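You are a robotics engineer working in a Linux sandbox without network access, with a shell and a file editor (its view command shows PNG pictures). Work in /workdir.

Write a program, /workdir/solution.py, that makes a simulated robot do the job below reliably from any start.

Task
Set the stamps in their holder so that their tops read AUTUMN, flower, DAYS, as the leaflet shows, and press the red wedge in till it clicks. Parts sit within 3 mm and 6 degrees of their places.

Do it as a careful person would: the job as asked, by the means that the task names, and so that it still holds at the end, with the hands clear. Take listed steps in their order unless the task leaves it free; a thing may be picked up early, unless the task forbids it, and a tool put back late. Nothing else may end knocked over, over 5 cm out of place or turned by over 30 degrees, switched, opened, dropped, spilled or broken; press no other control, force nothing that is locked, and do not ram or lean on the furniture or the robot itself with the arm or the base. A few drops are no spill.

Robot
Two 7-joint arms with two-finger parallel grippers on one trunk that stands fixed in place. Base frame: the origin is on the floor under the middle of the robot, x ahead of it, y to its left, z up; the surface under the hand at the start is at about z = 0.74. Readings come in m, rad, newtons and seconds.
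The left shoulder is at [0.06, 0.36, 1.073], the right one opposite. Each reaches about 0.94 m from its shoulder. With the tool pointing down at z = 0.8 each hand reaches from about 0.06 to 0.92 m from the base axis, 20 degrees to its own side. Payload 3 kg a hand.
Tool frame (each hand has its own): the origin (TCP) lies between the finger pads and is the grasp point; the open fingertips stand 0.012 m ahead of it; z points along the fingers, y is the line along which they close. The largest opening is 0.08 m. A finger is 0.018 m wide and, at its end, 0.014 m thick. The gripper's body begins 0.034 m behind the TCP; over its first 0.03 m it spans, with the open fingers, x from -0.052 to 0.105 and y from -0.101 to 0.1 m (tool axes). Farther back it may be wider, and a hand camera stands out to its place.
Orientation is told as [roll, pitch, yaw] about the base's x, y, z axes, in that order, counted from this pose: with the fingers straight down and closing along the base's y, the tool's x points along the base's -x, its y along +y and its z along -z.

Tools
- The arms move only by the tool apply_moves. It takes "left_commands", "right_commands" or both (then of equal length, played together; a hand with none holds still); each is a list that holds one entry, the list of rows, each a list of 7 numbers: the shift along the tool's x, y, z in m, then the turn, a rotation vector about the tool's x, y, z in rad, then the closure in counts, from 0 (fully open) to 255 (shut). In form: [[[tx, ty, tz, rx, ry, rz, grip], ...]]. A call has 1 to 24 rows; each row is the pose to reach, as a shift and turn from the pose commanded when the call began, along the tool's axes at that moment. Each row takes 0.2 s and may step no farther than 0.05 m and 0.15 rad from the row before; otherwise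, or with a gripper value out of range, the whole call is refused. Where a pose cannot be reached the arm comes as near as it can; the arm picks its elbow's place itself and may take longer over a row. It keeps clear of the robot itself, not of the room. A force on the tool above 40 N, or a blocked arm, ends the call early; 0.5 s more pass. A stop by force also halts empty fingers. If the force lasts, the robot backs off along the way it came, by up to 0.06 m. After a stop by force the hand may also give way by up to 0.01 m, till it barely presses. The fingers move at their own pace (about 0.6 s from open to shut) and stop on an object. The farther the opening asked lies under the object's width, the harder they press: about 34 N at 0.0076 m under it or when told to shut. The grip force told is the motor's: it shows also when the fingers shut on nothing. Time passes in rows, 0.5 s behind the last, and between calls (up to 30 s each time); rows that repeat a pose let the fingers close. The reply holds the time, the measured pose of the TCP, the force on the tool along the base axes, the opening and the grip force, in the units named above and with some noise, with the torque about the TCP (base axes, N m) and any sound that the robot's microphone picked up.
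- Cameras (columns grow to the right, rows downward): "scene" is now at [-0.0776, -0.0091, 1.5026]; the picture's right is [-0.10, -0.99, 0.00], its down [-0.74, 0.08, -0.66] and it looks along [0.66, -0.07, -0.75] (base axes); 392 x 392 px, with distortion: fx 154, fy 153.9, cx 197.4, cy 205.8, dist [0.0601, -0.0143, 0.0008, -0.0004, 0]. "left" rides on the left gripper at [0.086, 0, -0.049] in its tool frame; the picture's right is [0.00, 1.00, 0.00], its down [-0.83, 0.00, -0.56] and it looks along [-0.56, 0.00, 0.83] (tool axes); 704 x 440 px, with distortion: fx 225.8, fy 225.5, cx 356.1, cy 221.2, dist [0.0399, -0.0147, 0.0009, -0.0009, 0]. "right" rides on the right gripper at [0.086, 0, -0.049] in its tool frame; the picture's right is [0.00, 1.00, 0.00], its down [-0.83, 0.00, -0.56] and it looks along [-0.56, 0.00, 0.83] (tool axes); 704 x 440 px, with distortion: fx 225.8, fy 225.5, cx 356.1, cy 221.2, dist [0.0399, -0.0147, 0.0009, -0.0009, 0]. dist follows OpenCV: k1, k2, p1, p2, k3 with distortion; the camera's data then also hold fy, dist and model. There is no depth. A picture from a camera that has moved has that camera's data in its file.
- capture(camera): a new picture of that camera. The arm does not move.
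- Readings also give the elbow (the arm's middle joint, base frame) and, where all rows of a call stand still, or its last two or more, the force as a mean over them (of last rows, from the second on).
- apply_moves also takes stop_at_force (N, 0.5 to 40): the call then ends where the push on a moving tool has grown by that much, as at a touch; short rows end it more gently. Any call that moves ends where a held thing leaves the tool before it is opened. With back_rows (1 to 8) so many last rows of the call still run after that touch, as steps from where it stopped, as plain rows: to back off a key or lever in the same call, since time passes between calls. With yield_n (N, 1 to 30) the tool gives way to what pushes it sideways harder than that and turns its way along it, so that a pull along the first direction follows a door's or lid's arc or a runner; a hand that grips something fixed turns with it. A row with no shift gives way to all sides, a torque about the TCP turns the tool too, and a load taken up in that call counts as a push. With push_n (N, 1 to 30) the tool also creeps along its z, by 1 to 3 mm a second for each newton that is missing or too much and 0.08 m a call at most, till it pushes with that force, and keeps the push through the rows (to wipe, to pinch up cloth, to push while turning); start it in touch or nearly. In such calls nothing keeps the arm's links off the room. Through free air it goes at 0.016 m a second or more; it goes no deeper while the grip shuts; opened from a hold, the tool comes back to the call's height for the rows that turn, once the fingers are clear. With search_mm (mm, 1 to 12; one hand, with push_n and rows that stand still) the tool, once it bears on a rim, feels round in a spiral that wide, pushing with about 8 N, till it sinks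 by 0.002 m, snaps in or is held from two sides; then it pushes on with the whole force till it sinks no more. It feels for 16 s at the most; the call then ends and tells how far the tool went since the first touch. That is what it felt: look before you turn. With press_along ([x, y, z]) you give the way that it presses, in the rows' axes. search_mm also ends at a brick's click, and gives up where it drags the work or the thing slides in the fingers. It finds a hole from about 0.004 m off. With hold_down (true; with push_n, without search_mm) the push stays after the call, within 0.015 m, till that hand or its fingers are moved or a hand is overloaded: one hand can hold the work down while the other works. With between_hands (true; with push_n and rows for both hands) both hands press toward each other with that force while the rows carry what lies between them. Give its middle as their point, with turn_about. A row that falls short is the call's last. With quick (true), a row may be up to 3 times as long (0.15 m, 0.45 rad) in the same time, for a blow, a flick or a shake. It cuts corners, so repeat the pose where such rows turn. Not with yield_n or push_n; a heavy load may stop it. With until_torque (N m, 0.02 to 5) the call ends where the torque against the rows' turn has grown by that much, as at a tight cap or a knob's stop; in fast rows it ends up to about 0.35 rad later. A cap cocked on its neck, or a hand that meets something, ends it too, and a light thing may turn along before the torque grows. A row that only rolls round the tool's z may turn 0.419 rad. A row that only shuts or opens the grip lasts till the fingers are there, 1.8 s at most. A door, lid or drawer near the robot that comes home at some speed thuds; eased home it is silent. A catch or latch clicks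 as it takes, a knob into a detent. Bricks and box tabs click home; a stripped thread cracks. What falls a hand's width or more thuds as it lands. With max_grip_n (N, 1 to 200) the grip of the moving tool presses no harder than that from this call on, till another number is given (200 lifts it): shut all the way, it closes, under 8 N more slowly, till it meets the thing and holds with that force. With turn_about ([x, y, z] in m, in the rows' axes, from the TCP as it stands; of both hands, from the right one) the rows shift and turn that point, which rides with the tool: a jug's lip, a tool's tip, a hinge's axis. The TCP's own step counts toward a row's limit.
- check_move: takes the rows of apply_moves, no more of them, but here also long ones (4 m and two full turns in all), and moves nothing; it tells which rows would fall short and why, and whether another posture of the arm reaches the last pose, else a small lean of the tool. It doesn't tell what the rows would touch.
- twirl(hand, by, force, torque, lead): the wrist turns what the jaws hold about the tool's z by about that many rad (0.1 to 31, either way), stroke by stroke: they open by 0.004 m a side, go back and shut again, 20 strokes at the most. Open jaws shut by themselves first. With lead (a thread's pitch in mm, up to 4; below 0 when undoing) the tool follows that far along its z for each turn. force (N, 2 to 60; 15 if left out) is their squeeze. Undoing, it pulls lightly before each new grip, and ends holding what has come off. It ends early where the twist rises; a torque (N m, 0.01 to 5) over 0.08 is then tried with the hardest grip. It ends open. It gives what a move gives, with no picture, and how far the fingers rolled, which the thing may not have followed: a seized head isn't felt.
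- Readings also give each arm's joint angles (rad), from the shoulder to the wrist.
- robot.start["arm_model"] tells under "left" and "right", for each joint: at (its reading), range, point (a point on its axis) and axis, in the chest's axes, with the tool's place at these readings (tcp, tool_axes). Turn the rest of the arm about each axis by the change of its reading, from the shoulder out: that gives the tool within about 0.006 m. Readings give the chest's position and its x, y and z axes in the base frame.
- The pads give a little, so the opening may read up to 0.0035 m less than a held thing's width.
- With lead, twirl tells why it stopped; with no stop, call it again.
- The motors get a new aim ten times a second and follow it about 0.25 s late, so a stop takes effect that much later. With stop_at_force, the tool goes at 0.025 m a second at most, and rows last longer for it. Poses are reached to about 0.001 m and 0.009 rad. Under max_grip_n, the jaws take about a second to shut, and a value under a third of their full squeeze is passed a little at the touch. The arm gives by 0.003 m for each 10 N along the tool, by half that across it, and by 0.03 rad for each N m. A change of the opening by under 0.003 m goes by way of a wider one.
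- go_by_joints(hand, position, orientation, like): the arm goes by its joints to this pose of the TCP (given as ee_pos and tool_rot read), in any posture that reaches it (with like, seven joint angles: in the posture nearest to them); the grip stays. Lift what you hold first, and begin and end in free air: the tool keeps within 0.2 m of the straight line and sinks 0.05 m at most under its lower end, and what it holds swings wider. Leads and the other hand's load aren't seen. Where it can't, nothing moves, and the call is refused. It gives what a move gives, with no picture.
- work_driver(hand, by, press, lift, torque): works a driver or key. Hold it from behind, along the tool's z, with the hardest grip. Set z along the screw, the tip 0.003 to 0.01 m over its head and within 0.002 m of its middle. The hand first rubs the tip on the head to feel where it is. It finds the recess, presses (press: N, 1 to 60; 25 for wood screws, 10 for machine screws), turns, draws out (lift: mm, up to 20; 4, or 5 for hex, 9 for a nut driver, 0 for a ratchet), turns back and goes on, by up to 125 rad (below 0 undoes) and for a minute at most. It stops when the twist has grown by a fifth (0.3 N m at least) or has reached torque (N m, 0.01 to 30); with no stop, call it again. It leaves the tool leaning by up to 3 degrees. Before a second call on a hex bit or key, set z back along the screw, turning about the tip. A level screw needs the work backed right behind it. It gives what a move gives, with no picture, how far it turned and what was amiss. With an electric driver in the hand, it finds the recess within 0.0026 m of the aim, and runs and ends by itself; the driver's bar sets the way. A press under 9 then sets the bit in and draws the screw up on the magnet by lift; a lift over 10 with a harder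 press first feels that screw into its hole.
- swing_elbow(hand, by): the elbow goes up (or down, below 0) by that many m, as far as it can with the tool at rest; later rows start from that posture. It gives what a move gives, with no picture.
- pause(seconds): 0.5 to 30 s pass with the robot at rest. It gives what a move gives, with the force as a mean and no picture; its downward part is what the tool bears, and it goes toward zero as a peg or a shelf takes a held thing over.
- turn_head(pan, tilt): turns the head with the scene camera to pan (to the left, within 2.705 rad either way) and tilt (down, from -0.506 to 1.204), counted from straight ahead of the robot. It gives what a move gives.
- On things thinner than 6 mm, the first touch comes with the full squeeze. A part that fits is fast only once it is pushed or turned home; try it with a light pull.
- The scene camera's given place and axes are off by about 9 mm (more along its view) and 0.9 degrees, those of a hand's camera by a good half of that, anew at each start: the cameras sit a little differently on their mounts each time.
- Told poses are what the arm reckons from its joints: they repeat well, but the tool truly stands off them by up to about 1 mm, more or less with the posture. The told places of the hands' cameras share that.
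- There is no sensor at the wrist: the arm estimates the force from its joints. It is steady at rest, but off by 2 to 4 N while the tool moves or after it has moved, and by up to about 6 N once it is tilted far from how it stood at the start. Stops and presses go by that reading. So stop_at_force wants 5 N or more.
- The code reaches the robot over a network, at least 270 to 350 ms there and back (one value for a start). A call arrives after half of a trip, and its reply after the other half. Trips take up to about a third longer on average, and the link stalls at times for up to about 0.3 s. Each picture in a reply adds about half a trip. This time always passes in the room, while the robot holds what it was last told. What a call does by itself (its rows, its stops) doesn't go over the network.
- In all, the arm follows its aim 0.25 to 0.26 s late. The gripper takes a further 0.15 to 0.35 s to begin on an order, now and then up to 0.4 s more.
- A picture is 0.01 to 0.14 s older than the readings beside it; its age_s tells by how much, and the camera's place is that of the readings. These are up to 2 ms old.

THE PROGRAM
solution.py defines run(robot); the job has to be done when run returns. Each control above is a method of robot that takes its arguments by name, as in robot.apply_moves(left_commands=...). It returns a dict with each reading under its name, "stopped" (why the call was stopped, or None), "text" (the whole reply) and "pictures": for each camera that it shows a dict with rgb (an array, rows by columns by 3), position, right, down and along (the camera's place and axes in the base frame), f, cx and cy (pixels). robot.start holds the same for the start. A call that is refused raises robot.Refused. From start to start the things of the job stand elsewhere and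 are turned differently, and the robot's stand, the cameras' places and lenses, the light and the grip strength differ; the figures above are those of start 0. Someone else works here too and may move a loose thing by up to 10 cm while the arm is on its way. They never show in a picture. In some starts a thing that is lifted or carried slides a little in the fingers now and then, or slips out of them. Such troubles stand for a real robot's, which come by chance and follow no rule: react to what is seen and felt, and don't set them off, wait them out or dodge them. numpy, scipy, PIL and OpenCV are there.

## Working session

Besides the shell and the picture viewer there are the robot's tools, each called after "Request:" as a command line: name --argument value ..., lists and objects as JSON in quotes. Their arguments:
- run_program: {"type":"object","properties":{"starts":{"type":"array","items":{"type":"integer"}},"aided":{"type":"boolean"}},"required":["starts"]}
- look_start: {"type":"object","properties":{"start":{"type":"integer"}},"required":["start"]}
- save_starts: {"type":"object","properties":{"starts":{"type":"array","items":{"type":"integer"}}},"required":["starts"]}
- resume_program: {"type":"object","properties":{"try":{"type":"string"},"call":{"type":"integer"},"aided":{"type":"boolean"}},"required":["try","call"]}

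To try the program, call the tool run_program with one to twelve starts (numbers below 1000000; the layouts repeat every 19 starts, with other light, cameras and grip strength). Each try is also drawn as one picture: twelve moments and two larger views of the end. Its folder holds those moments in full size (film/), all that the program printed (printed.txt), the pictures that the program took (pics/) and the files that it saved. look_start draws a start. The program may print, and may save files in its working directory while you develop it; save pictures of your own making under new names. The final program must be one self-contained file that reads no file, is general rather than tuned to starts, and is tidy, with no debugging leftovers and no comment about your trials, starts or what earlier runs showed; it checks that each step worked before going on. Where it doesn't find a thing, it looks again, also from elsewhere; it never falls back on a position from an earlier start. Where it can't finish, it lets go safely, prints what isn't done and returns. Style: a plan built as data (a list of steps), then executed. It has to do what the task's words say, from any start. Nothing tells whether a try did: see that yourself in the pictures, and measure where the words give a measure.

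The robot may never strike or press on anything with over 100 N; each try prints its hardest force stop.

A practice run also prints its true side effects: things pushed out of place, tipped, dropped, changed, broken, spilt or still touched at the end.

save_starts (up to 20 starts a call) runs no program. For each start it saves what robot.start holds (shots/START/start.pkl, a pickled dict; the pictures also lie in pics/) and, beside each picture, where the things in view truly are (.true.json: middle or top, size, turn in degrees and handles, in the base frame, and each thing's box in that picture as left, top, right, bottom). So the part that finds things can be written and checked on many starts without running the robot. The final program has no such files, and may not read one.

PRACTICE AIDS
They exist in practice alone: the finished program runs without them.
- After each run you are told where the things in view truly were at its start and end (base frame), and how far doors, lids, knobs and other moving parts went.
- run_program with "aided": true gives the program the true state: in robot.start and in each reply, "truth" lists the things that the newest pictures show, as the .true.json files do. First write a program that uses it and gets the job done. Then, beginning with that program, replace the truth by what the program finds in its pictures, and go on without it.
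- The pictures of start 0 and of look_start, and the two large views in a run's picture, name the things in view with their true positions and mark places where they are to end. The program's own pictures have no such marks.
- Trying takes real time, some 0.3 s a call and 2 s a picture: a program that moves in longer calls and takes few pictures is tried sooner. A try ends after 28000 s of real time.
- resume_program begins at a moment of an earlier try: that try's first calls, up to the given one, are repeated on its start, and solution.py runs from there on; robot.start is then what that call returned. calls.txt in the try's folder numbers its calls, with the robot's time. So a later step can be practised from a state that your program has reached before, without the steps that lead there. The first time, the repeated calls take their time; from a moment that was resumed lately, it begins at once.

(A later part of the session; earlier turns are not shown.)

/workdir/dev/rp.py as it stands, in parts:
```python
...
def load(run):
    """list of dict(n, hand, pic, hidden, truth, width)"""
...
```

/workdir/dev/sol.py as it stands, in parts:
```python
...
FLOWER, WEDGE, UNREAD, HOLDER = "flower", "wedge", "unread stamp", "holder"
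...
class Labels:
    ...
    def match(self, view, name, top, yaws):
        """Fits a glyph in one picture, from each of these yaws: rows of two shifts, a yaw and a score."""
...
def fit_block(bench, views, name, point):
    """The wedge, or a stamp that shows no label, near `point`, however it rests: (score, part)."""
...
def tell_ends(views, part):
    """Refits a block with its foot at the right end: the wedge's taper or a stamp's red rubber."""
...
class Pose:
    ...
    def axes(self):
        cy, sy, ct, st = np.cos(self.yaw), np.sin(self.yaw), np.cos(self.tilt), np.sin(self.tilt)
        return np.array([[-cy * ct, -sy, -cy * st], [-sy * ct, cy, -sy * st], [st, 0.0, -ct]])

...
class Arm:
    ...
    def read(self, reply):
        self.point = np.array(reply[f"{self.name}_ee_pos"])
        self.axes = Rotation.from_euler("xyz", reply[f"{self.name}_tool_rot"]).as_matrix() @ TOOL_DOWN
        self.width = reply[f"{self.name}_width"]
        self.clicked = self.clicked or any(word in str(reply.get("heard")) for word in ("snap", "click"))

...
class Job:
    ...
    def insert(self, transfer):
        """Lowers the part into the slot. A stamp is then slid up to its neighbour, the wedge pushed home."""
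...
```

```bash
cd /workdir && cat src/e_job.py
```

```text
# ------------------------------------------------------------------ the job

# Camera poses for the left hand, mirrored for the right: ahead of and beside the board's middle,
# height, yaw, tilt. The second set looks from elsewhere and takes in the table round the board.
SURVEYS = [[(-0.18, 0.30, 0.99, 0.0, 0.35), (-0.02, 0.30, 0.98, 0.0, 0.1), (-0.03, 0.07, 0.97, 0.0, 0.0),
            (-0.16, 0.08, 0.98, 0.0, 0.6), (-0.02, 0.22, 0.91, -1.57, 0.0), (0.03, 0.16, 0.92, -2.95, 0.0)],
           [(-0.03, 0.43, 0.97, 0.0, 0.2), (-0.24, 0.40, 0.97, 0.0, 0.5), (-0.28, 0.14, 0.97, 0.0, 0.5),
            (-0.10, 0.17, 0.95, 0.0, 0.3), (-0.07, 0.02, 0.93, 0.0, 0.0), (0.04, 0.30, 0.93, -1.57, 0.0),
            (0.02, 0.10, 0.93, -2.6, 0.0)]]
TRIES = 24      # transfers and recoveries that may be spent on bringing one part to its place


class Job:
    """The steps of the plan and what they have found out so far."""

    def __init__(self, robot):
        self.robot = robot
        self.arms = [Arm(robot, name) for name in SIDES]
        self.labels = Labels()
        self.bench = self.planner = self.mounts = None
        self.current = None     # the transfer that is under way
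        self.mishaps = 0
        self.lookouts = {}      # for each stamp of the row, an arm and a pose from which it was seen

    # Looking.

    def make_way(self, arm=None):
        for other in self.arms:
            if other is not arm and not other.pose.near(other.rest, 0.02, 0.1):
                other.move(*self.planner.route(other, other.pose, other.rest))

    def travel(self, arm, goal):
        self.make_way(arm)
        arm.move(*self.planner.route(arm, arm.pose, goal))

    def views(self, pictures):
        return [View(picture, self.mounts[hand], hidden) for hand, picture, hidden in pictures]

    def look(self, arm):
        views = self.views([arm.picture()])
        self.labels.update(self.bench, views)
        return views[0]

    def look_around(self, part, bearings):
        arm, poses = self.planner.viewpoints(part, bearings)
        pictures = []
        for pose in poses:
            self.travel(arm, pose)
            pictures.append(arm.picture())
        views = self.views(pictures)
        self.labels.update(self.bench, views)
        return views

    def surveys(self):
        """Takes one set of pictures of the bench after the other, and each time yields all so far."""
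        pictures, middle = [], self.bench.spot(0, 0, 0)
        for poses in SURVEYS:
            for arm, (ahead, beside, z, yaw, tilt) in itertools.product(self.arms, poses):
                pose = Pose(middle + [ahead, arm.side * beside, z], arm.side * yaw, tilt)
                pose = pose.shifted(-pose.axes @ CAMERA_IN_TOOL)
                if arm.span(pose) < ARM_SPAN - 0.006:
                    with contextlib.suppress(Mishap):
                        arm.set_opening(FULL_OPENING)
                        self.travel(arm, pose)
                        pictures.append(arm.picture())
            yield pictures

    def take_stock(self, views):
        self.bench.parts = [part for part in self.bench.parts if part.name in GLYPHS]
        self.labels.update(self.bench, views)
        find_blocks(self.bench, views, WEDGE)
        if self.bench.missing_stamps():
            find_blocks(self.bench, views, UNREAD)

    def find(self, place):
        """The part to work on for that place. A missing stamp may be one whose label doesn't show."""
        bench, surveys = self.bench, self.surveys()
        while not bench.named(place.name) and (place.name == WEDGE or bench.missing_stamps() > 0):
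            pictures = next(surveys, None)
            if pictures is None:
                break
            self.take_stock(self.views(pictures))
        parts = bench.named(place.name) or bench.named(UNREAD) * (place.name != WEDGE)
        if not parts:
            raise Stuck(f"the {place.name} can't be found")
        return min(parts, key=lambda part: part.distance(place.centre))

    def inspect(self, part):
        """Looks at a part that shows no label from all sides, to see how it rests and where its foot is."""
        views = self.look_around(part, part.block()[2] + np.arange(4) * np.pi / 2)
        if part not in self.bench.parts:
            return None
        self.bench.forget(part)
        score, part = fit_block(self.bench, views, part.name, part.centre)
        if score < 0.27:
            return None
        part = tell_ends(views, part)[1]
        if part.name == UNREAD and part.stands:
            return None
        self.bench.add(part)
        return part

    # Handling.

    def choose(self, part, place):
        """The best transfer that the arm itself confirms it can make."""
        for transfer in itertools.islice(self.planner.transfers(part, place), 20):
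            self.make_way(transfer.arm)
            if self.planner.confirm(transfer):
                return transfer
        self.make_way()
        self.bench.forget(part)
        raise Mishap(f"there is no safe way to move the {part.name}")

    def approach(self, part, place):
        """Hovers over the part until a fresh picture bears the chosen transfer out. None if it is gone."""
        transfer = self.choose(part, place)
        for _ in range(3):
            planned, arm = transfer, transfer.arm
            arm.set_opening(transfer.opening)
            self.travel(arm, self.planner.hover(transfer.pick))
            view = self.look(arm)
            if part.name not in GLYPHS and view.shows(part.centre, 0.01, 1.2 * MM):
                if OUTLINES[part.name].fit([view], part)[0] < 0.2:
                    self.bench.forget(part)
            if part not in self.bench.parts:
                return None
            transfer = self.choose(part, place)
            if transfer.arm is arm and transfer.pick.near(planned.pick, 0.01, 0.3):
                break
        return transfer

    def pick(self, transfer):
        arm = transfer.arm
        arm.set_opening(transfer.opening)
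        self.travel(arm, self.planner.hover(transfer.pick))
        blocked = arm.feel(transfer.pick)
        if not blocked:
            arm.set_opening(0.0)
        if blocked or abs(arm.width - (transfer.width - 0.001)) > 0.002:
            self.planner.failed.append(transfer.pick)
            raise Mishap(f"no grip on the {transfer.part.name}")
        arm.load = transfer.load
        self.bench.forget(transfer.part)

    @staticmethod
    def check_grip(transfer):
        if transfer.arm.width < transfer.width - 0.004:
            raise Mishap(f"the {transfer.part.name} slipped out of the fingers")

    def let_go(self, arm):
        """Opens the fingers a little and lifts them clear."""
        arm.load = np.zeros((0, 3))
        if arm.is_shut:
            arm.set_opening(arm.width + 0.010)
        clear = self.planner.hover(arm.pose.at_height(min(arm.point[2], 0.8)))
        if clear.point[2] > arm.point[2]:
            arm.move(clear)

    def set_down(self, transfer):
        arm = transfer.arm
        self.look(arm)
        if any(part.distance(transfer.result.centre) < 0.03 for part in self.bench.parts):
            raise Mishap("something has come to stand on the free spot")
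        arm.feel(transfer.put.shifted(-OVERSHOOT * UP))
        self.check_grip(transfer)
        if arm.point[2] > transfer.put.point[2] + 0.012:
            self.bench.add(replace(transfer.result, name=UNREAD))
            raise Mishap("something lies on the free spot")
        self.let_go(arm)
        self.bench.add(replace(transfer.result))
        self.look(arm)

    def insert(self, transfer):
        """Lowers the part into the slot. A stamp is then slid up to its neighbour, the wedge pushed home."""
        arm, is_wedge = transfer.arm, transfer.part.name == WEDGE
        score, holder = shift_holder([self.look(arm)], self.bench.holder, 1, 0.0025, 0.2 * MM)
        self.bench.holder = holder if score > 0.15 else self.bench.holder
        transfer = transfer.ending_at(self.bench.next_place())
        along, across = transfer.result.axes.T[:2]
        for aside in (0.0, 0.0015, -0.0015):
            entry = transfer.put.shifted(aside * across + (0 if is_wedge else INSERT_GAP) * along)
            arm.move(entry.at_height(arm.pose.point[2]))
            arm.feel(entry.shifted(-OVERSHOOT * UP), force=WEDGE_N if is_wedge else TOUCH_N)
            self.check_grip(transfer)
            if arm.point[2] < entry.point[2] + 0.010 or is_wedge and arm.clicked:
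                break
            arm.move(arm.pose.shifted(0.012 * UP))
        else:
            self.planner.failed.append(transfer.put)
            raise Mishap(f"the {transfer.part.name} doesn't go into the slot")
        if not is_wedge:
            lifted = arm.pose.shifted(0.0015 * UP)
            arm.feel(lifted, lifted.shifted(-(INSERT_GAP + OVERSHOOT) * along))
        self.let_go(arm)
        self.bench.add(transfer.result)
        if not is_wedge:
            self.look(arm)
            self.lookouts[len(self.bench.row)] = arm, arm.pose
        elif not arm.clicked:
            self.press_home(transfer.result, transfer.result)

    def press_home(self, wedge, place):
        """Presses on the top of the wedge, which stands in its place, with the shut fingers."""
        grips = self.planner.grips(place, [1], MILD, self.bench.blocks(wedge))
        if not grips:
            raise Stuck("the fingers can't get at the wedge")
        arm, home = grips[0].arm, replace(grips[0].pick, point=place.top + UP * finger_depth(grips[0].pick.tilt))
        home.point[:2] -= (home.axes @ [FINGER_HALF_WIDTH * -np.sign(home.tilt), 0, TIP_AHEAD])[:2]
        arm.set_opening(0.0)
        self.travel(arm, self.planner.hover(home))
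        arm.feel(home.shifted(-OVERSHOOT * UP), force=PRESS_N)
        self.let_go(arm)
        if not arm.clicked:
            raise Stuck("the wedge is in the slot but doesn't click")

    def recover(self):
        """Puts back what is still held, and lifts the open hand clear."""
        transfer, arm = self.current, self.current.arm
        if len(arm.load) and arm.width > transfer.width - 0.004:
            self.travel(arm, self.planner.hover(transfer.pick))
            arm.feel(transfer.pick.shifted(-OVERSHOOT * UP))
            self.bench.add(transfer.part)
        self.let_go(arm)
        self.current = None
        self.look(arm)

    def advance(self, place):
        """Takes the part for that place one transfer nearer to it, or moves aside what is in its way."""
        part = self.find(place)
        obstacle = self.planner.obstacle(part, place)
        if obstacle:
            part, place = obstacle, None
        part = part if part.name in GLYPHS else self.inspect(part)
        if part and place and part.name == WEDGE and part.uprightness and part.distance(place.centre) < 0.008:
            return self.press_home(part, place)
        transfer = self.current = part and self.approach(part, place)
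        if transfer:
            self.pick(transfer)
            self.travel(transfer.arm, self.planner.hover(transfer.put))
            self.check_grip(transfer)
            into_slot = transfer.result is place and place not in self.bench.spares
            (self.insert if into_slot else self.set_down)(transfer)
            self.current = None

    def bring(self, place, arrived):
        """Works on the part for that place until it has `arrived`, clearing up after any mishap."""
        for _ in range(TRIES):
            if arrived() and not self.current:
                return
            try:
                self.recover() if self.current else self.advance(place)
            except Mishap as mishap:
                self.mishaps += 1
                print(f"Trying again: {mishap}")
        raise Stuck(f"the {place.name} won't go to its place")

    # The steps.

    def find_holder(self):
        holder = spot_holder([View(picture) for picture in self.robot.start["pictures"].values()])
        for pan, tilt in ((0.0, 0.85), (0.4, 0.8), (-0.4, 0.8)):
            if holder is None:
                for arm in self.arms:
                    arm.move(arm.rest.at_height(1.1))
                self.robot.turn_head(pan=pan, tilt=tilt)
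                holder = spot_holder([View(self.robot.capture(camera="scene")["pictures"]["scene"])])
        if holder is None:
            raise Stuck("the holder isn't in sight")
        self.bench = Bench(holder)
        self.planner = Planner(self.bench, self.arms)

    def survey_bench(self):
        """Calibrates the hand cameras, measures the holder and finds the parts."""
        bench = self.bench
        for pictures in self.surveys():
            views = [View(picture, hidden=hidden) for _, picture, hidden in pictures]
            bench.board = bench.holder = measure_holder(views, bench.holder)[1]
            self.mounts = calibrate(self.labels, bench, pictures)
            if self.mounts:
                break
        else:
            raise Stuck("too few stamps are in sight to calibrate the cameras")
        views = self.views(pictures)
        score, holder = measure_holder(views, bench.holder)
        if score < 0.25:
            raise Stuck("the holder isn't where it was seen, with its mark at the right")
        bench.board = bench.holder = holder
        self.take_stock(views)
        bench.spares = [replace(part) for part in bench.parts if part.name in GLYPHS and part.name not in ROW]

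    def set_stamp(self, index):
        """Brings the stamp of that number to the holder, until a picture shows it in its place."""
        bench = self.bench

        def seated():
            return [stamp for stamp in bench.named(ROW[index]) if bench.is_seated(stamp, index)]

        self.bring(bench.next_place(), seated)
        bench.row.append(seated()[0])
        bench.forget(bench.row[-1])

    def check_row(self):
        """Reads the whole row once more before it is locked, from where its stamps were put in."""
        bench, views = self.bench, []
        for index, stamp in enumerate(bench.row):
            for lookout in (None, min(index + 2, len(ROW) - 1), index):
                if lookout in self.lookouts:
                    arm, pose = self.lookouts[lookout]
                    self.travel(arm, pose)
                    views.append(self.look(arm))
                fits = (self.labels.fit([view], stamp.name, stamp.top, heading(stamp.axes[:, 0])) for view in views)
                if any(score > STILL_THERE and seen.is_at(bench.place(index), 0.006, 0.1) for score, seen in fits):
                    break
            else:
                raise Stuck(f"stamp {index + 1}, {stamp.name}, is no longer seen in its place")

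    def lock_row(self):
        for arm in self.arms:
            arm.clicked = False
        self.bring(self.bench.next_place(), lambda: any(arm.clicked for arm in self.arms))
        self.bench.parts = [part for part in self.bench.parts if part.name != WEDGE]
        self.bench.row.append(self.bench.next_place())

    def mind_spares(self):
        """After a mishap, looks whether the spare stamps still stand as they did, and puts them back if not."""
        for home in self.bench.spares if self.mishaps else []:
            self.look_around(home, [np.pi])
            self.bring(home, lambda: any(part.is_at(home, 0.02, 0.3) for part in self.bench.named(home.name)))

    def clear_hands(self):
        if self.current:
            self.recover()
        self.make_way()


@dataclass
class Step:
    title: str
    action: Callable
    arguments: tuple = ()


PLAN = [Step("find the holder", Job.find_holder),
        Step("survey the bench", Job.survey_bench),
        *[Step(f"set stamp {index + 1}, {name}", Job.set_stamp, (index,)) for index, name in enumerate(ROW)],
        Step("check the row", Job.check_row),
        Step("press the wedge in till it clicks", Job.lock_row),
        Step("see that the spare stamps stand as before", Job.mind_spares),
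        Step("take the hands clear", Job.clear_hands)]


def run(robot):
    job, troubles = Job(robot), (Stuck, Mishap, robot.Refused)
    for number, step in enumerate(PLAN):
        try:
            step.action(job, *step.arguments)
        except troubles as trouble:
            print(f"Stopped: {trouble}. Not done: {'; '.join(left.title for left in PLAN[number:])}.")
            if job.planner:
                with contextlib.suppress(*troubles):
                    job.clear_hands()
            return
    print("The stamps are set and the wedge has clicked.")
```

```bash
cd /workdir && cat dev/drops.py dev/collect.py dev/wrap.py dev/rp.py dev/z0.py dev/mk.py dev/s.sh dev/l.sh dev/crop.py; ls runs | tail -30; ls /tmp/drops.pkl
```

```text
# ---- practice harness: lets a carried part fall at awkward places
_rng = np.random.default_rng(int(_tm.time() * 1000) % 100000); _done = set()
_KINDS = {1: "spare", 3: "edge", 5: "slot", 7: "row", 9: "rowend", 11: "any"}
_pick = Job.pick
def _pick2(self, t):
    _pick(self, t); b = self.bench; n = len(b.row); kind = _KINDS.get(n)
    if not kind or n in _done or not t.part.stands: return
    if kind == "any": kind = _rng.choice(["row", "rowend", "spare"])
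    j = lambda s: np.r_[_rng.uniform(-s, s, 2), 0]
    p = {"spare": lambda: min(b.spares, key=lambda s: s.distance(t.put.point) + _rng.uniform(0, .1)).centre + j(.011),
         "edge": lambda: b.spot(_rng.uniform(-.1, .1), -.165, 0) + j(.008),
         "slot": lambda: b.place(n + 1).centre + j(.012), "row": lambda: b.place(n - 3).centre + j(.010),
         "rowend": lambda: b.place(n).centre + j(.012)}[kind]()
    goal = replace(t.put, point=np.r_[p[:2], 0.853])
    if t.arm.strain(goal) > 6: return
    _done.add(n); self.travel(t.arm, goal); _log("  FORCED DROP", kind, t.part.name, _r(p))
    t.arm.set_opening(0.04); t.arm.set_opening(0.0)
    raise Mishap("forced drop " + kind)
Job.pick = _pick2


# ---- practice harness: collects pictures of dropped parts
_rng = np.random.default_rng(int(_tm.time() * 1000) % 100000)
def _collect(self):
    b = self.bench; j = lambda s: _rng.uniform(-s, s)
    goals = [b.place(k).centre + b.holder.axes @ [j(.004), j(.011), 0] for k in (2, 4.6 // 1 + 1, 8, 11) for k in [int(k)]]
    goals += [s.centre + [j(.012), j(.012), 0] for s in b.spares] + [b.spot(x + j(.02), -.165 + j(.006), 0) for x in (-.1, .1)]
    for p in goals:
        for part in sorted([q for q in b.parts if q.name in ROW + [WEDGE] and q.stands and abs(q.centre[0] - b.holder.centre[0]) > .03], key=lambda q: q.distance(p) + j(.15)):
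            place = Part(part.name, np.r_[p[:2], .83], b.holder.axes @ turn(UP, j(.15)))
            t = next(self.planner.to_place(part, place, b.blocks(part)), None)
            if t and t.cost < 6 and part.distance(p) > .05:
                try:
                    self.make_way(t.arm)
                    if not self.planner.confirm(replace(t, put=t.put.at_height(.8))): continue
                    t.arm.set_opening(t.opening); self.travel(t.arm, self.planner.hover(t.pick)); self.look(t.arm)
                    t = next(self.planner.to_place(part, place, b.blocks(part))); self.pick(t)
                    self.travel(t.arm, t.put.at_height(.853))
                except Mishap as e: _log("  slipped", e); self.let_go(t.arm); break
                t.arm.set_opening(0.04); t.arm.load = np.zeros((0, 3))
                T = self.robot.capture(camera="scene")["truth"] + self.robot.capture(camera=t.arm.name)["truth"]
                T = [x for x in T if x["name"].startswith(("letter", "flower", "locking")) and _nm(x["name"]) == part.name]
                if T:
                    x = min(T, key=lambda x: np.linalg.norm(x["centre"] - p)); c = np.array(x["centre"])
                    _log("DROP", part.name, _r(p), "->", _r(c), x["yaw"], x["tilt"])
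                    if not (x["tilt"] in (0, 90) and abs(c[0] - b.holder.centre[0]) > .03):
                        try: self.look_around(Part(UNREAD, c, np.eye(3)), np.arange(4) * np.pi / 2 + heading(b.holder.axes[:, 0]))
                        except Mishap: pass
                    b.add(Part(UNREAD, c, turn([0, 1, 0], np.pi / 2))); _log("SEEN")
                break
PLAN[4:-1] = [Step("collect", _collect)]


# ---- development recorder
import pickle as _pk, traceback as _tb, time as _tm
_LOG = open("log.txt", "w"); _REC = []; _S = {"n": 0, "pic": 0, "truth": None, "clock": 0}
def _r(x, k=1000, d=1): return np.round(np.array(x, float) * k, d).tolist()
def _log(*a): _LOG.write(" ".join(map(str, a)) + "\n"); _LOG.flush()
def _nm(t): return "wedge" if "wedge" in t else "flower" if "flower" in t else "holder" if "holder" in t else t[7].upper()
def _d(p):
    s = f"{p.name} {_r(p.centre)} yaw {np.degrees(heading(p.axes[:, 0])):.0f} up {p.uprightness}"
    T = [t for t in _S["truth"] or [] if t["name"].startswith(("letter", "flower", "locking", "stamp holder")) and (("holder" in t["name"]) == (p.name == HOLDER))]
    if T:
        t = min(T, key=lambda t: np.linalg.norm(t["centre"] - p.centre))
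        s += f" [true {_nm(t['name'])} err {_r(p.centre - t['centre'])} yaw {t['yaw']} tilt {t['tilt']}]"
    return s
class _Rec:
    def __init__(s, r): s.r = r; s.start = r.start; s.Refused = r.Refused; _REC.append(("start", {}, s.strip(r.start)))
    def strip(s, rep):
        rep = dict(rep)
        if rep.get("truth"): _S["truth"] = rep["truth"]
        rep["pictures"] = {c: {k: v for k, v in p.items() if k != "rgb"} for c, p in (rep.get("pictures") or {}).items()}
        return rep
    def __getattr__(s, m):
        def call(**kw):
            rep = getattr(s.r, m)(**kw); _S["n"] += 1; _S["clock"] = rep.get("clock", _S["clock"]); _REC.append((m, kw, s.strip(rep)))
            if m == "apply_moves":
                h = "left" if "left_commands" in kw else "right"; rows = kw[h + "_commands"][0]
                ex = {k: str(v)[:90] for k, v in rep.items() if v and not k.startswith(("left_", "right_", "chest", "head", "truth", "text", "pictures", "clock", "stopped in", "stops so")) and "joints allow" not in k}
                if "as was asked" in (rep["stopped"] or ""): ex["stopped"] = "touch"
                _log(f"    #{_S['n']} {rep['clock']:.0f}s {h[0]} n{len(rows)}{' F' if 'stop_at_force' in kw else ''} p{_r(rep[h+'_ee_pos'])} r{_r(rep[h+'_tool_rot'], 57.3, 0)} f{rep[h+'_ft_force']} w{rep[h+'_width']*1000:.1f} q4,7={rep[h+'_joint angles'][3]},{rep[h+'_joint angles'][6]}", ex or "")
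            elif m == "capture": _S["pic"] += 1; _log(f"    #{_S['n']} pic {_S['pic']} {kw}")
            elif any("would fall short" in k for k in rep): _log(f"    #{_S['n']} CHECK", rep["text"][:200])
            return rep
        return call
def _trace(cls, name, after=None, before=None):
    f = getattr(cls, name)
    def g(self, *a, **k):
        if before: _log(before(self, *a))
        try: out = f(self, *a, **k)
        except Mishap as e: _log("  MISHAP in", name, e); raise
        if after: _log(after(self, out, *a))
        return out
    setattr(cls, name, g)
def _t(t): return f"{t.arm.name} pick {_r(t.pick.point)} {np.degrees(t.pick.yaw):.0f}/{np.degrees(t.pick.tilt):.0f} put {_r(t.put.point)} {np.degrees(t.put.yaw):.0f}/{np.degrees(t.put.tilt):.0f} w{t.width} cost {t.cost:.1f}"
_trace(Job, "advance", before=lambda s, pl: f"ADVANCE {len(s.bench.row)} {pl.name} t={_S['clock']:.0f}")
_trace(Job, "choose", after=lambda s, t, p, pl: f"  choose {_d(p)} -> {'SLOT' if t.result is pl else 'spot'} {_t(t)}")
_trace(Job, "inspect", after=lambda s, o, p: f"  inspected {p.name} -> {o and _d(o)}")
_trace(Job, "take_stock", after=lambda s, o, v: "STOCK " + _d(s.bench.holder) + "\n" + "\n".join("   " + _d(p) for p in s.bench.parts))
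_trace(Job, "insert", after=lambda s, o, *v: "  holder " + _d(s.bench.holder))
_trace(Job, "press_home", before=lambda s, *a: "  PRESS")
_trace(Job, "set_stamp", after=lambda s, o, i: f"  seated {i}: {_d(s.bench.row[i])}")
_trace(Job, "check_row", before=lambda s: "CHECK_ROW", after=lambda s, o: "ROW " + " ".join(f"{p.name}{_r((p.centre - s.bench.place(i).centre)[:2])}" for i, p in enumerate(s.bench.row)))
_forget = Bench.forget
def _f(s, p):
    if p in s.parts and _tb.extract_stack()[-2].name in ("update", "approach"): _log("  lost", _d(p))
    _forget(s, p)
Bench.forget = _f
for _s in PLAN: _s.action = getattr(Job, _s.action.__name__)
_run = run
def run(robot):
    t0 = _tm.time()
    try: _run(_Rec(robot))
    except Exception: _log(_tb.format_exc()); print(_tb.format_exc()[-600:])
    _log("END real", round(_tm.time() - t0), "cpu", round(_tm.process_time())); _pk.dump(_REC, open("rec.pkl", "wb"))
import sys, pickle, glob, numpy as np, cv2
sys.path.insert(0,'/workdir/dev')
from sol import *
def nm(t): return "wedge" if "wedge" in t else "flower" if "flower" in t else "holder" if "holder" in t else t[7:8].upper()
def load(run):
    """list of dict(n, hand, pic, hidden, truth, width)"""
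    rec=pickle.load(open(f'/workdir/runs/{run}/rec.pkl','rb'))
    files=[f for f in sorted(glob.glob(f'/workdir/runs/{run}/pics/*.png'),key=lambda f:int(f.split('/')[-1].split('_')[0])) if not f.split('/')[-1].startswith('000')]
    out=[]; k=0; state={}
    for n,(m,kw,rep) in enumerate(rec):
        state.update({a:b for a,b in rep.items() if a.startswith(('left_','right_'))})
        if m=='capture':
            h=kw['camera']; pic=dict(rep['pictures'][h]); pic['rgb']=cv2.imread(files[k])[:,:,::-1]; f=files[k]; k+=1
            if h=='scene': continue
            p=np.array(state[h+'_ee_pos']); ax=Rotation.from_euler("xyz",state[h+'_tool_rot']).as_matrix()@TOOL_DOWN
            hid=[p+b@ax.T for b in np.split(finger_points(state[h+'_width']),2)]
            out.append(dict(n=n,hand=h,pic=pic,hidden=hid,truth=rep.get('truth'),width=state[h+'_width'],file=f,point=p,axes=ax))
    return rec,out
def setup(run,all=True):
    count=open(f'/workdir/runs/{run}/log.txt').read().split('STOCK')[0].count(' pic ')
    rec,P=load(run); P=P if all else P[:count]
    st=rec[0][2]; pics={}
    for c,p in st['pictures'].items():
        p=dict(p); p['rgb']=cv2.imread(f'/workdir/runs/{run}/pics/000_{c}.png')[:,:,::-1]; pics[c]=p
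    bench=Bench(spot_holder([View(p) for p in pics.values()])); L=Labels(); bench.rough=bench.holder
    S=[(p['hand'],p['pic'],p['hidden']) for p in P[:count]]
    views=[View(b,hidden=c) for a,b,c in S]
    bench.board=bench.holder=measure_holder(views,bench.holder)[1]; bench.first=bench.holder
    mounts=calibrate(L,bench,S)
    for p in P: p['view']=View(p['pic'],mounts[p['hand']],p['hidden'])
    bench.views=[p['view'] for p in P[:count]]; bench.score,bench.holder=measure_holder(bench.views,bench.holder); bench.board=bench.holder
    return rec,P,bench,L
# dataset of dropped parts: name, truth, views, bench
from rp import *
import re
D=[]
for run in sys.argv[1:]:
    run=run.split('/')[-1]; cur=None; todo=[]
    for l in open(f'runs/{run}/log.txt'):
        m=re.match(r'DROP (\w+) .* -> (\[.*\]) (\S+) (\d+)',l)
        if m: cur=dict(run=run,name=m[1],c=np.array(eval(m[2]))/1e3,yaw=float(m[3]),tilt=int(m[4]),ns=[])
        m=re.match(r'\s+#(\d+) pic',l)
        if m and cur: cur['ns'].append(int(m[1]))
        if l.startswith('SEEN'):
            if cur['ns']: todo.append(cur)
            cur=None
    rec,P,bench,L=setup(run); bench.views=None
    for d in todo:
        d['views']=[p['view'] for p in P if p['n'] in d['ns']]; d['bench']=bench; d['truth']=[p['truth'] for p in P if p['n'] in d['ns']][0]; D.append(d)
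pickle.dump(D,open('/tmp/drops.pkl','wb'))
print(' '.join(f"{d['run']}:{d['ns'][0]},{d['ns'][1]}:{','.join(str(round(x*1e3)) for x in d['c'])}" for d in D))
import glob,sys
src=''.join(open(f).read() for f in sorted(glob.glob('/workdir/src/*.py')))
open('/workdir/dev/sol.py','w').write(src)
if len(sys.argv)>1: open('/workdir/solution.py','w').write(src+(open('/workdir/dev/wrap.py').read() if sys.argv[1]=='dev' else ''))
#!/bin/bash
# summary of a run's logs
for d in /workdir/runs/$1_start*; do echo "== $(basename $d) adv $(grep -c ADVANCE $d/log.txt) stock $(grep -c STOCK $d/log.txt) checks $(grep -c 'CHECK [lr]' $d/log.txt) $(tail -1 $d/log.txt)"; grep -E "MISHAP|lost|^ROW|Traceback|Error|heard|'stopped': '[^t]" $d/log.txt | grep -v "MISHAP in \(advance\|choose\|inspect\|fill\)XX" | cut -c1-${2:-230} | head -${3:-10}; done
#!/bin/bash
# l.sh RUN pattern lines : decisions after a pattern
awk -v p="$2" '$0~p{f=1} f' /workdir/runs/$1/log.txt | grep -vE "^    #[0-9]+ ([0-9]+s|pic|CHECK)|^   [A-Za-z]+ \[|^  holder|MISHAP in advance (there|the N)" | sed -E 's/unread stamp/?/g; s/(\.[0-9]),/,/g; s/\.[0-9]\]/]/g; s/ cost/ c/; s/^ADVANCE/A/' | cut -c1-${4:-190} | head -${3:-30}
# crop.py out RUN:call:x,y,z ... : enlarged crops round a point
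from rp import *
ims=[]; cache={}
for a in sys.argv[2:]:
    run,ns,pt=a.split(':'); pt=np.array(eval(pt))/1e3
    if run not in cache: cache[run]=load(run)[1]
    for n in eval(ns+','):
        p=min(cache[run],key=lambda p:abs(p['n']-n)); c=Camera(p['pic'],np.zeros(6)); u,v=c.project(pt[None])[0]
        r=.045/np.linalg.norm(c.position-pt)*226; k=150/r
        im=cv2.warpAffine(np.ascontiguousarray(p['pic']['rgb'][:,:,::-1]),np.array([[k,0,150-k*u],[0,k,150-k*v]]),(300,300),flags=cv2.INTER_CUBIC)
        cv2.putText(im,f"{run[-2:]} #{p['n']}",(3,14),0,.5,(0,255,255),1); ims.append(im)
while len(ims)%4: ims.append(ims[0]*0)
cv2.imwrite(sys.argv[1],np.vstack([np.hstack(ims[i:i+4]) for i in range(0,len(ims),4)]))
011_start54
011_start55
011_start56
011_start62
012_start40
012_start42
012_start46
012_start47
012_start55
012_start62
013_start57
013_start58
013_start60
013_start63
013_start64
013_start67
013_start68
013_start69
013_start70
013_start71
013_start72
013_start75
014_start77
014_start87
014_start89
014_start91
015_start12
015_start13
015_start15
015_start16
/tmp/drops.pkl
```

```bash
cd /workdir && python3 dev/mk.py final && cp solution.py dev/final_v1.py && cp -r src dev/src_v1 && python3 -c "import solution; print(len(solution.PLAN))"
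```

```text
17
```

Request:
run_program --starts '[100,101]'

```text
start 100: the program ran to its end; ended at 614 s after 356 calls; force stops 0; side effects: none; picture: runs/016_start100/film.png
truly, at the start (base frame, m): letter a stamp middle [0.754, -0.145, 0.776], turned -133.0 degrees; letter a stamp middle [0.66, -0.133, 0.776], turned 62.0 degrees; letter d stamp middle [0.573, -0.162, 0.776], turned -61.0 degrees; letter m stamp middle [0.757, 0.139, 0.776], turned 86.0 degrees; letter n stamp middle [0.692, -0.06, 0.776], turned -15.0 degrees; letter s stamp middle [0.673, -0.324, 0.776], turned -119.0 degrees; letter t stamp middle [0.736, -0.028, 0.776], turned -139.0 degrees; letter u stamp middle [0.567, -0.301, 0.776], turned -60.0 degrees; letter u stamp middle [0.798, -0.231, 0.776], turned 139.0 degrees; letter y stamp middle [0.676, -0.389, 0.776], turned 63.0 degrees; flower stamp middle [0.85, -0.036, 0.776], turned 111.0 degrees; locking wedge middle [0.878, -0.111, 0.776], turned -164.0 degrees; letter o stamp middle [0.63, 0.08, 0.776], turned -104.0 degrees; letter e stamp middle [0.685, 0.19, 0.776], turned -98.0 degrees; stamp project board middle [0.73, -0.07, 0.755], turned -90.0 degrees; letter r stamp middle [0.74, -0.22, 0.776], turned -81.0 degrees
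truly, at the end (base frame, m): letter a stamp middle [0.804, 0.028, 0.78], turned -90.0 degrees; letter a stamp middle [0.805, -0.117, 0.78], turned -90.0 degrees; letter d stamp middle [0.805, -0.099, 0.78], turned -90.0 degrees; letter m stamp middle [0.804, -0.044, 0.78], turned -90.0 degrees; letter n stamp middle [0.805, -0.062, 0.78], turned -90.0 degrees; letter s stamp middle [0.805, -0.154, 0.78], turned -91.0 degrees; letter t stamp middle [0.804, -0.008, 0.78], turned -90.0 degrees; letter u stamp middle [0.804, -0.026, 0.78], turned -90.0 degrees; letter u stamp middle [0.804, 0.01, 0.78], turned -90.0 degrees; letter y stamp middle [0.805, -0.135, 0.78], turned -90.0 degrees; flower stamp middle [0.805, -0.081, 0.78], turned 90.0 degrees; locking wedge middle [0.805, -0.17, 0.783], turned -91.0 degrees
The stamps are set and the wedge has clicked.

start 101: the program ran to its end; ended at 841 s after 457 calls; force stops 0; side effects: none; picture: runs/016_start101/film.png
truly, at the start (base frame, m): letter a stamp middle [0.614, 0.076, 0.776], turned -47.0 degrees; letter a stamp middle [0.547, 0.316, 0.776], turned 158.0 degrees; letter d stamp middle [0.801, -0.037, 0.776], turned -154.0 degrees; letter m stamp middle [0.537, 0.146, 0.776], turned 150.0 degrees; letter n stamp middle [0.552, 0.069, 0.776], turned 171.0 degrees; letter s stamp middle [0.46, 0.069, 0.749], turned -120.0 degrees; letter t stamp middle [0.524, -0.112, 0.776], turned -6.0 degrees; letter u stamp middle [0.759, -0.231, 0.776], turned -66.0 degrees; letter u stamp middle [0.826, 0.105, 0.776], turned 172.0 degrees; letter y stamp middle [0.815, -0.101, 0.776], turned 38.0 degrees; flower stamp middle [0.696, -0.21, 0.776], turned -143.0 degrees; locking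 wedge middle [0.634, -0.075, 0.776], turned 45.0 degrees; letter o stamp middle [0.58, 0.23, 0.776], turned -104.0 degrees; letter e stamp middle [0.635, 0.34, 0.776], turned -98.0 degrees; letter r stamp middle [0.69, -0.07, 0.776], turned -81.0 degrees; stamp project board middle [0.68, 0.08, 0.755], turned -90.0 degrees
truly, at the end (base frame, m): letter a stamp middle [0.756, 0.178, 0.78], turned -90.0 degrees; letter a stamp middle [0.755, 0.033, 0.78], turned -90.0 degrees; letter d stamp middle [0.755, 0.051, 0.78], turned -90.0 degrees; letter m stamp middle [0.755, 0.106, 0.78], turned -90.0 degrees; letter n stamp middle [0.755, 0.088, 0.78], turned 90.0 degrees; letter s stamp middle [0.755, -0.004, 0.78], turned -90.0 degrees; letter t stamp middle [0.756, 0.142, 0.78], turned -90.0 degrees; letter u stamp middle [0.755, 0.124, 0.78], turned -90.0 degrees; letter u stamp middle [0.756, 0.16, 0.78], turned -90.0 degrees; letter y stamp middle [0.755, 0.015, 0.78], turned -89.0 degrees; flower stamp middle [0.755, 0.07, 0.78], turned 90.0 degrees; locking wedge middle [0.755, -0.019, 0.783], turned 90.0 degrees; letter e stamp middle [0.635, 0.34, 0.776], turned -98.0 degrees; letter o stamp middle [0.58, 0.23, 0.776], turned -104.0 degrees; cloth middle [0.674, 0.583, 0.746], its own corners [[0.536, 0.686, 0.743], [0.535, 0.478, 0.745], [0.825, 0.503, 0.741], [0.811, 0.642, 0.741]], 59% lying open
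The stamps are set and the wedge has clicked.
```

View /workdir/runs/016_start101/film.png

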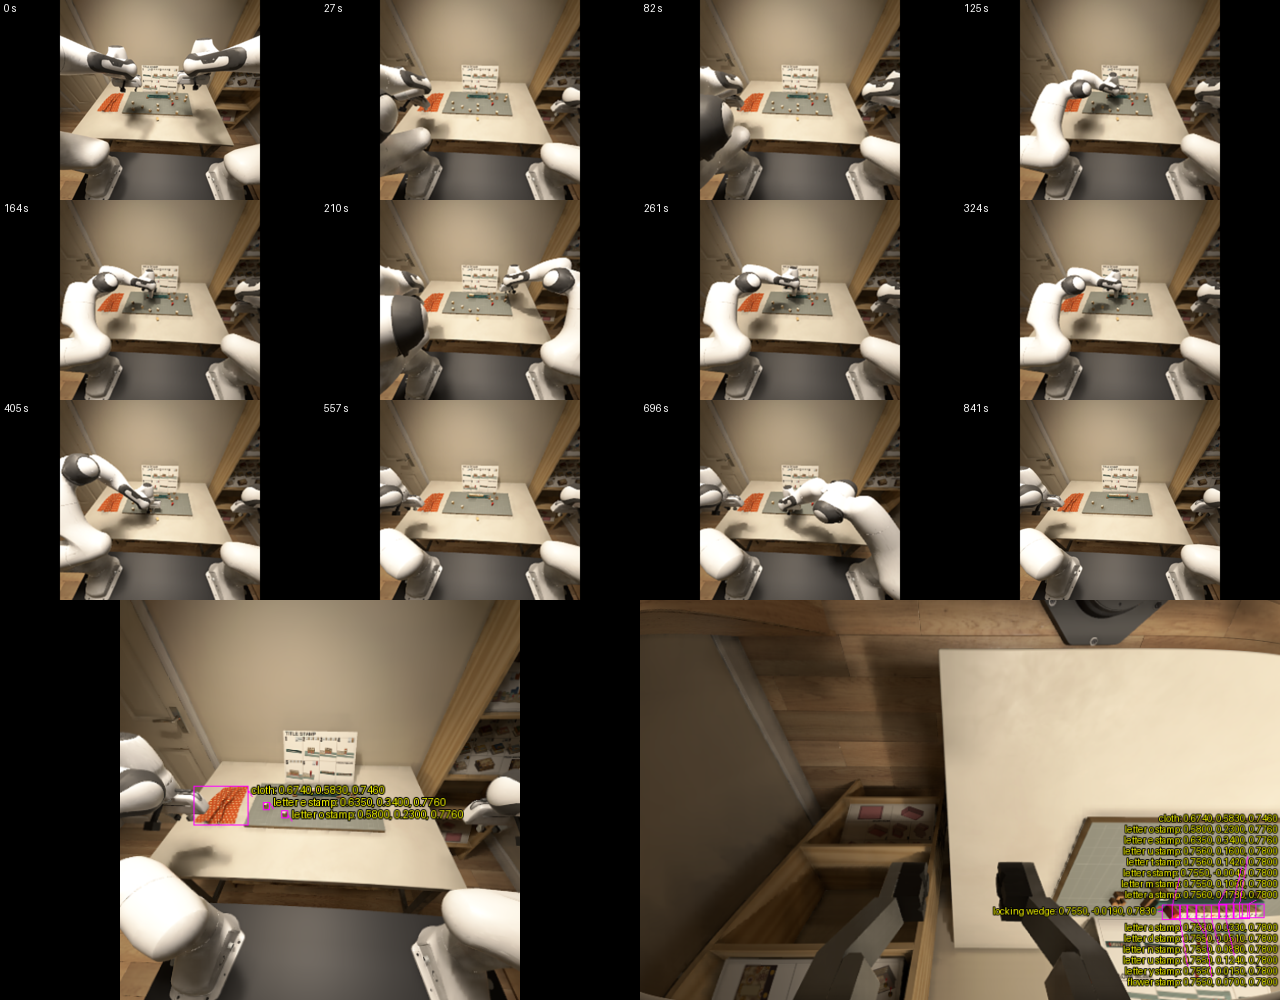

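```bash
cd /workdir && python3 dev/z0.py runs/015_start* > /tmp/z0.txt; python3 dev/crop.py /tmp/c.png $(cat /tmp/z0.txt); python3 - <<'E'
import sys; sys.path.insert(0,'dev')
from rp import *
for d in pickle.load(open('/tmp/drops.pkl','rb')):
    b=d['bench']; print(d['run'],d['name'],np.round((d['c']-b.holder.centre)@b.holder.axes*1e3,1)[:2],d['c'][2],d['yaw'],d['tilt'],len(d['views']))
E
python3 - <<'E'
import pickle
rec=pickle.load(open('/workdir/runs/015_start12/rec.pkl','rb'))
t=[x for x in rec[0][2]['truth'] if 'letter' in x['name']][0]; print(t)
E
```

```text
015_start12 flower [-22.8  -1. ] 0.78 0.0 90 3
015_start12 wedge [42.1  4.2] 0.787 82.0 130 3
015_start13 flower [-8.8  3.8] 0.786 -90.0 51 3
015_start13 U [41.2 -6.2] 0.787 -93.0 45 3
015_start13 wedge [106.4 104.7] 0.754 0.0 61 2
015_start15 N [ 43.5 -32.5] 0.776 90.0 180 3
015_start16 flower [-17.   -2.1] 0.776 5.0 90 3
015_start16 S [65.  -2.8] 0.78 0.0 90 3
{'name': 'letter a stamp', 'centre': [0.549, 0.291, 0.776], 'size': [0.018, 0.022, 0.036], 'yaw': -43.0, 'tilt': 0, 'foot_top_z': [0.758, 0.794]}
```

View /tmp/c.png

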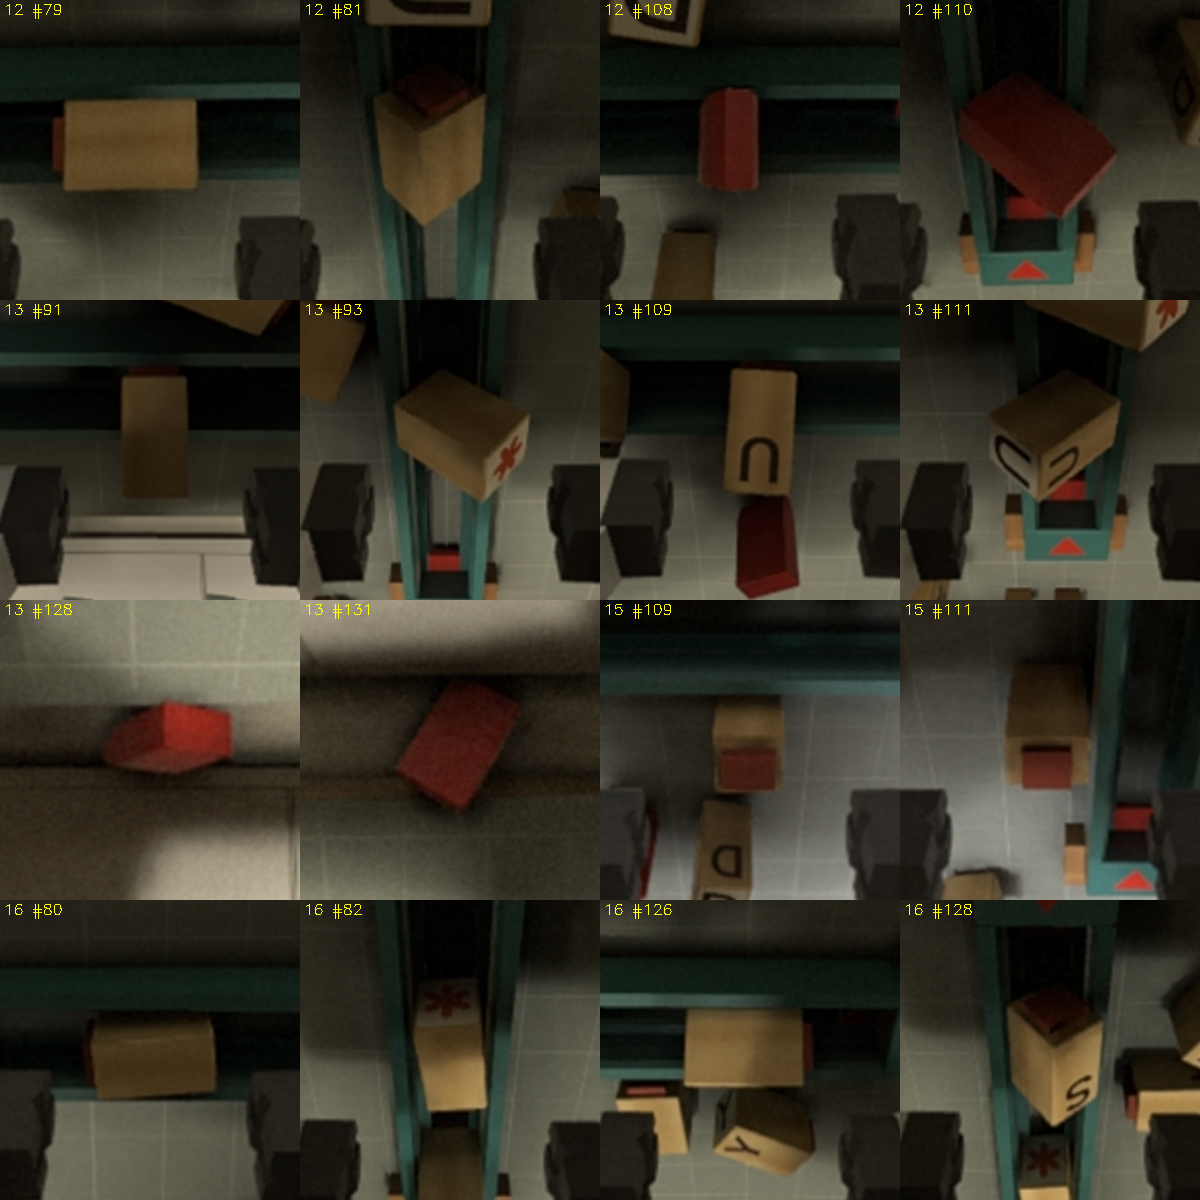

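```bash
cd /workdir && cat > dev/z1.py <<'E'
import glob,re,numpy as np
for f in sorted(glob.glob('runs/*/log.txt')):
    L=open(f).read().split('\n'); last=None; H=None
    for i,l in enumerate(L):
        m=re.match(r'STOCK holder (\[.*?\])',l)
        if m: H=np.array(eval(m[1]))
        m=re.match(r'  choose (\S+).* pick (\[.*?\]).* put (\[.*?\])',l)
        if m: last=(m[1],np.array(eval(m[2])),np.array(eval(m[3])))
        if 'left the tool' in l and l.startswith('    #') and last and H is not None:
            p=np.array(eval(re.search(r'p(\[.*?\])',l)[1]))
            print(f.split('/')[1],last[0],'F' if ' F ' in l else '','from pick',np.round(np.linalg.norm((p-last[1])[:2])),'to put',np.round(np.linalg.norm((p-last[2])[:2])),'z',p[2],'rel holder',np.round(p-H)[:2])
E
python3 dev/z1.py; ls runs | wc -l
```

```text
010_start29 U  from pick 109.0 to put 104.0 z 855.9 rel holder [ -43. -228.]
011_start40 flower  from pick 113.0 to put 171.0 z 852.8 rel holder [-49.  -2.]
011_start42 wedge  from pick 7.0 to put 9.0 z 851.9 rel holder [-220.   62.]
011_start46 D  from pick 168.0 to put 0.0 z 848.3 rel holder [-216.   90.]
011_start47 M  from pick 102.0 to put 17.0 z 852.2 rel holder [-200.   53.]
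011_start54 A  from pick 169.0 to put 42.0 z 850.9 rel holder [-14. 136.]
011_start54 unread  from pick 290.0 to put 84.0 z 900.0 rel holder [-184.   41.]
011_start55 N  from pick 185.0 to put 115.0 z 852.3 rel holder [-81.  88.]
012_start42 wedge  from pick 87.0 to put 66.0 z 853.7 rel holder [  16. -167.]
012_start46 wedge  from pick 179.0 to put 110.0 z 853.5 rel holder [-84. -32.]
012_start47 D  from pick 182.0 to put 51.0 z 853.1 rel holder [-123.  140.]
013_start63 U  from pick 171.0 to put 11.0 z 852.3 rel holder [-9. 71.]
013_start63 U  from pick 280.0 to put 1.0 z 852.5 rel holder [-118.  -60.]
013_start63 unread  from pick 2.0 to put 15.0 z 853.0 rel holder [-212. -221.]
013_start63 M  from pick 145.0 to put 0.0 z 852.0 rel holder [-0. 25.]
013_start67 wedge  from pick 215.0 to put 22.0 z 855.0 rel holder [ -15. -119.]
013_start68 T  from pick 99.0 to put 151.0 z 851.3 rel holder [-83. -66.]
014_start77 A  from pick 288.0 to put 15.0 z 862.3 rel holder [-204.   83.]
014_start77 unread  from pick 460.0 to put 1.0 z 829.5 rel holder [-317.  179.]
014_start77 unread  from pick 2.0 to put 7.0 z 851.5 rel holder [-217.   98.]
014_start77 unread  from pick 45.0 to put 54.0 z 875.2 rel holder [-274.   81.]
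015_start12 U  from pick 79.0 to put 106.0 z 852.9 rel holder [-54. -13.]
67
```

```bash
cd /workdir && cat > dev/z2.py <<'E'
from rp import *
import time
D=pickle.load(open('/tmp/drops.pkl','rb'))
def show(s,p,d):
    b=d['bench']; A=b.holder.axes.T@p.axes
    return f"{s:.2f} err {np.round((p.centre-d['c'])*1e3,1)} tilt {np.degrees(np.arccos(p.axes[2,2])):.0f} z-row {np.round(p.axes[2],2)} along {np.round(A[0],2)}"
rng=np.random.default_rng(0)
for d in D:
    name=WEDGE if d['name']=='wedge' else UNREAD
    print(d['run'],d['name'],d['c'],d['yaw'],d['tilt'])
    for k in range(2):
        t=time.time(); s,p=fit_block(d['bench'],d['views'],name,d['c']+rng.uniform(-.006,.006,3))
        s2,p2=tell_ends(d['views'],p)
        print('   ',show(s,p2,d),f'{time.time()-t:.1f}s')
E
python3 dev/z2.py
```

```text
015_start12 flower [0.705 0.103 0.78 ] 0.0 90Traceback (most recent call last):
  File "/workdir/dev/z2.py", line 12, in <module>
    t=time.time(); s,p=fit_block(d['bench'],d['views'],name,d['c']+rng.uniform(-.006,.006,3))
                       ~~~~~~~~~^^^^^^^^^^^^^^^^^^^^^^^^^^^^^^^^^^^^^^^^^^^^^^^^^^^^^^^^^^^^^
  File "/workdir/dev/sol.py", line 624, in fit_block
    fits += [(score - 0.05, part)] if part.leans and bench.could_prop(part) else []
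                                                     ~~~~~~~~~~~~~~~~^^^^^^
  File "/workdir/dev/sol.py", line 212, in could_prop
    return np.maximum(*block_gaps(blocks, part.corners)[:2]).min() < 0.006
           ~~~~~~~~~~~~~~~~~~~~~~~~~~~~~~~~~~~~~~~~~~~~~~~~~~~~~^^
    return umr_minimum(a, axis, None, out, keepdims, initial, where)
ValueError: zero-size array to reduction operation minimum which has no identity
```

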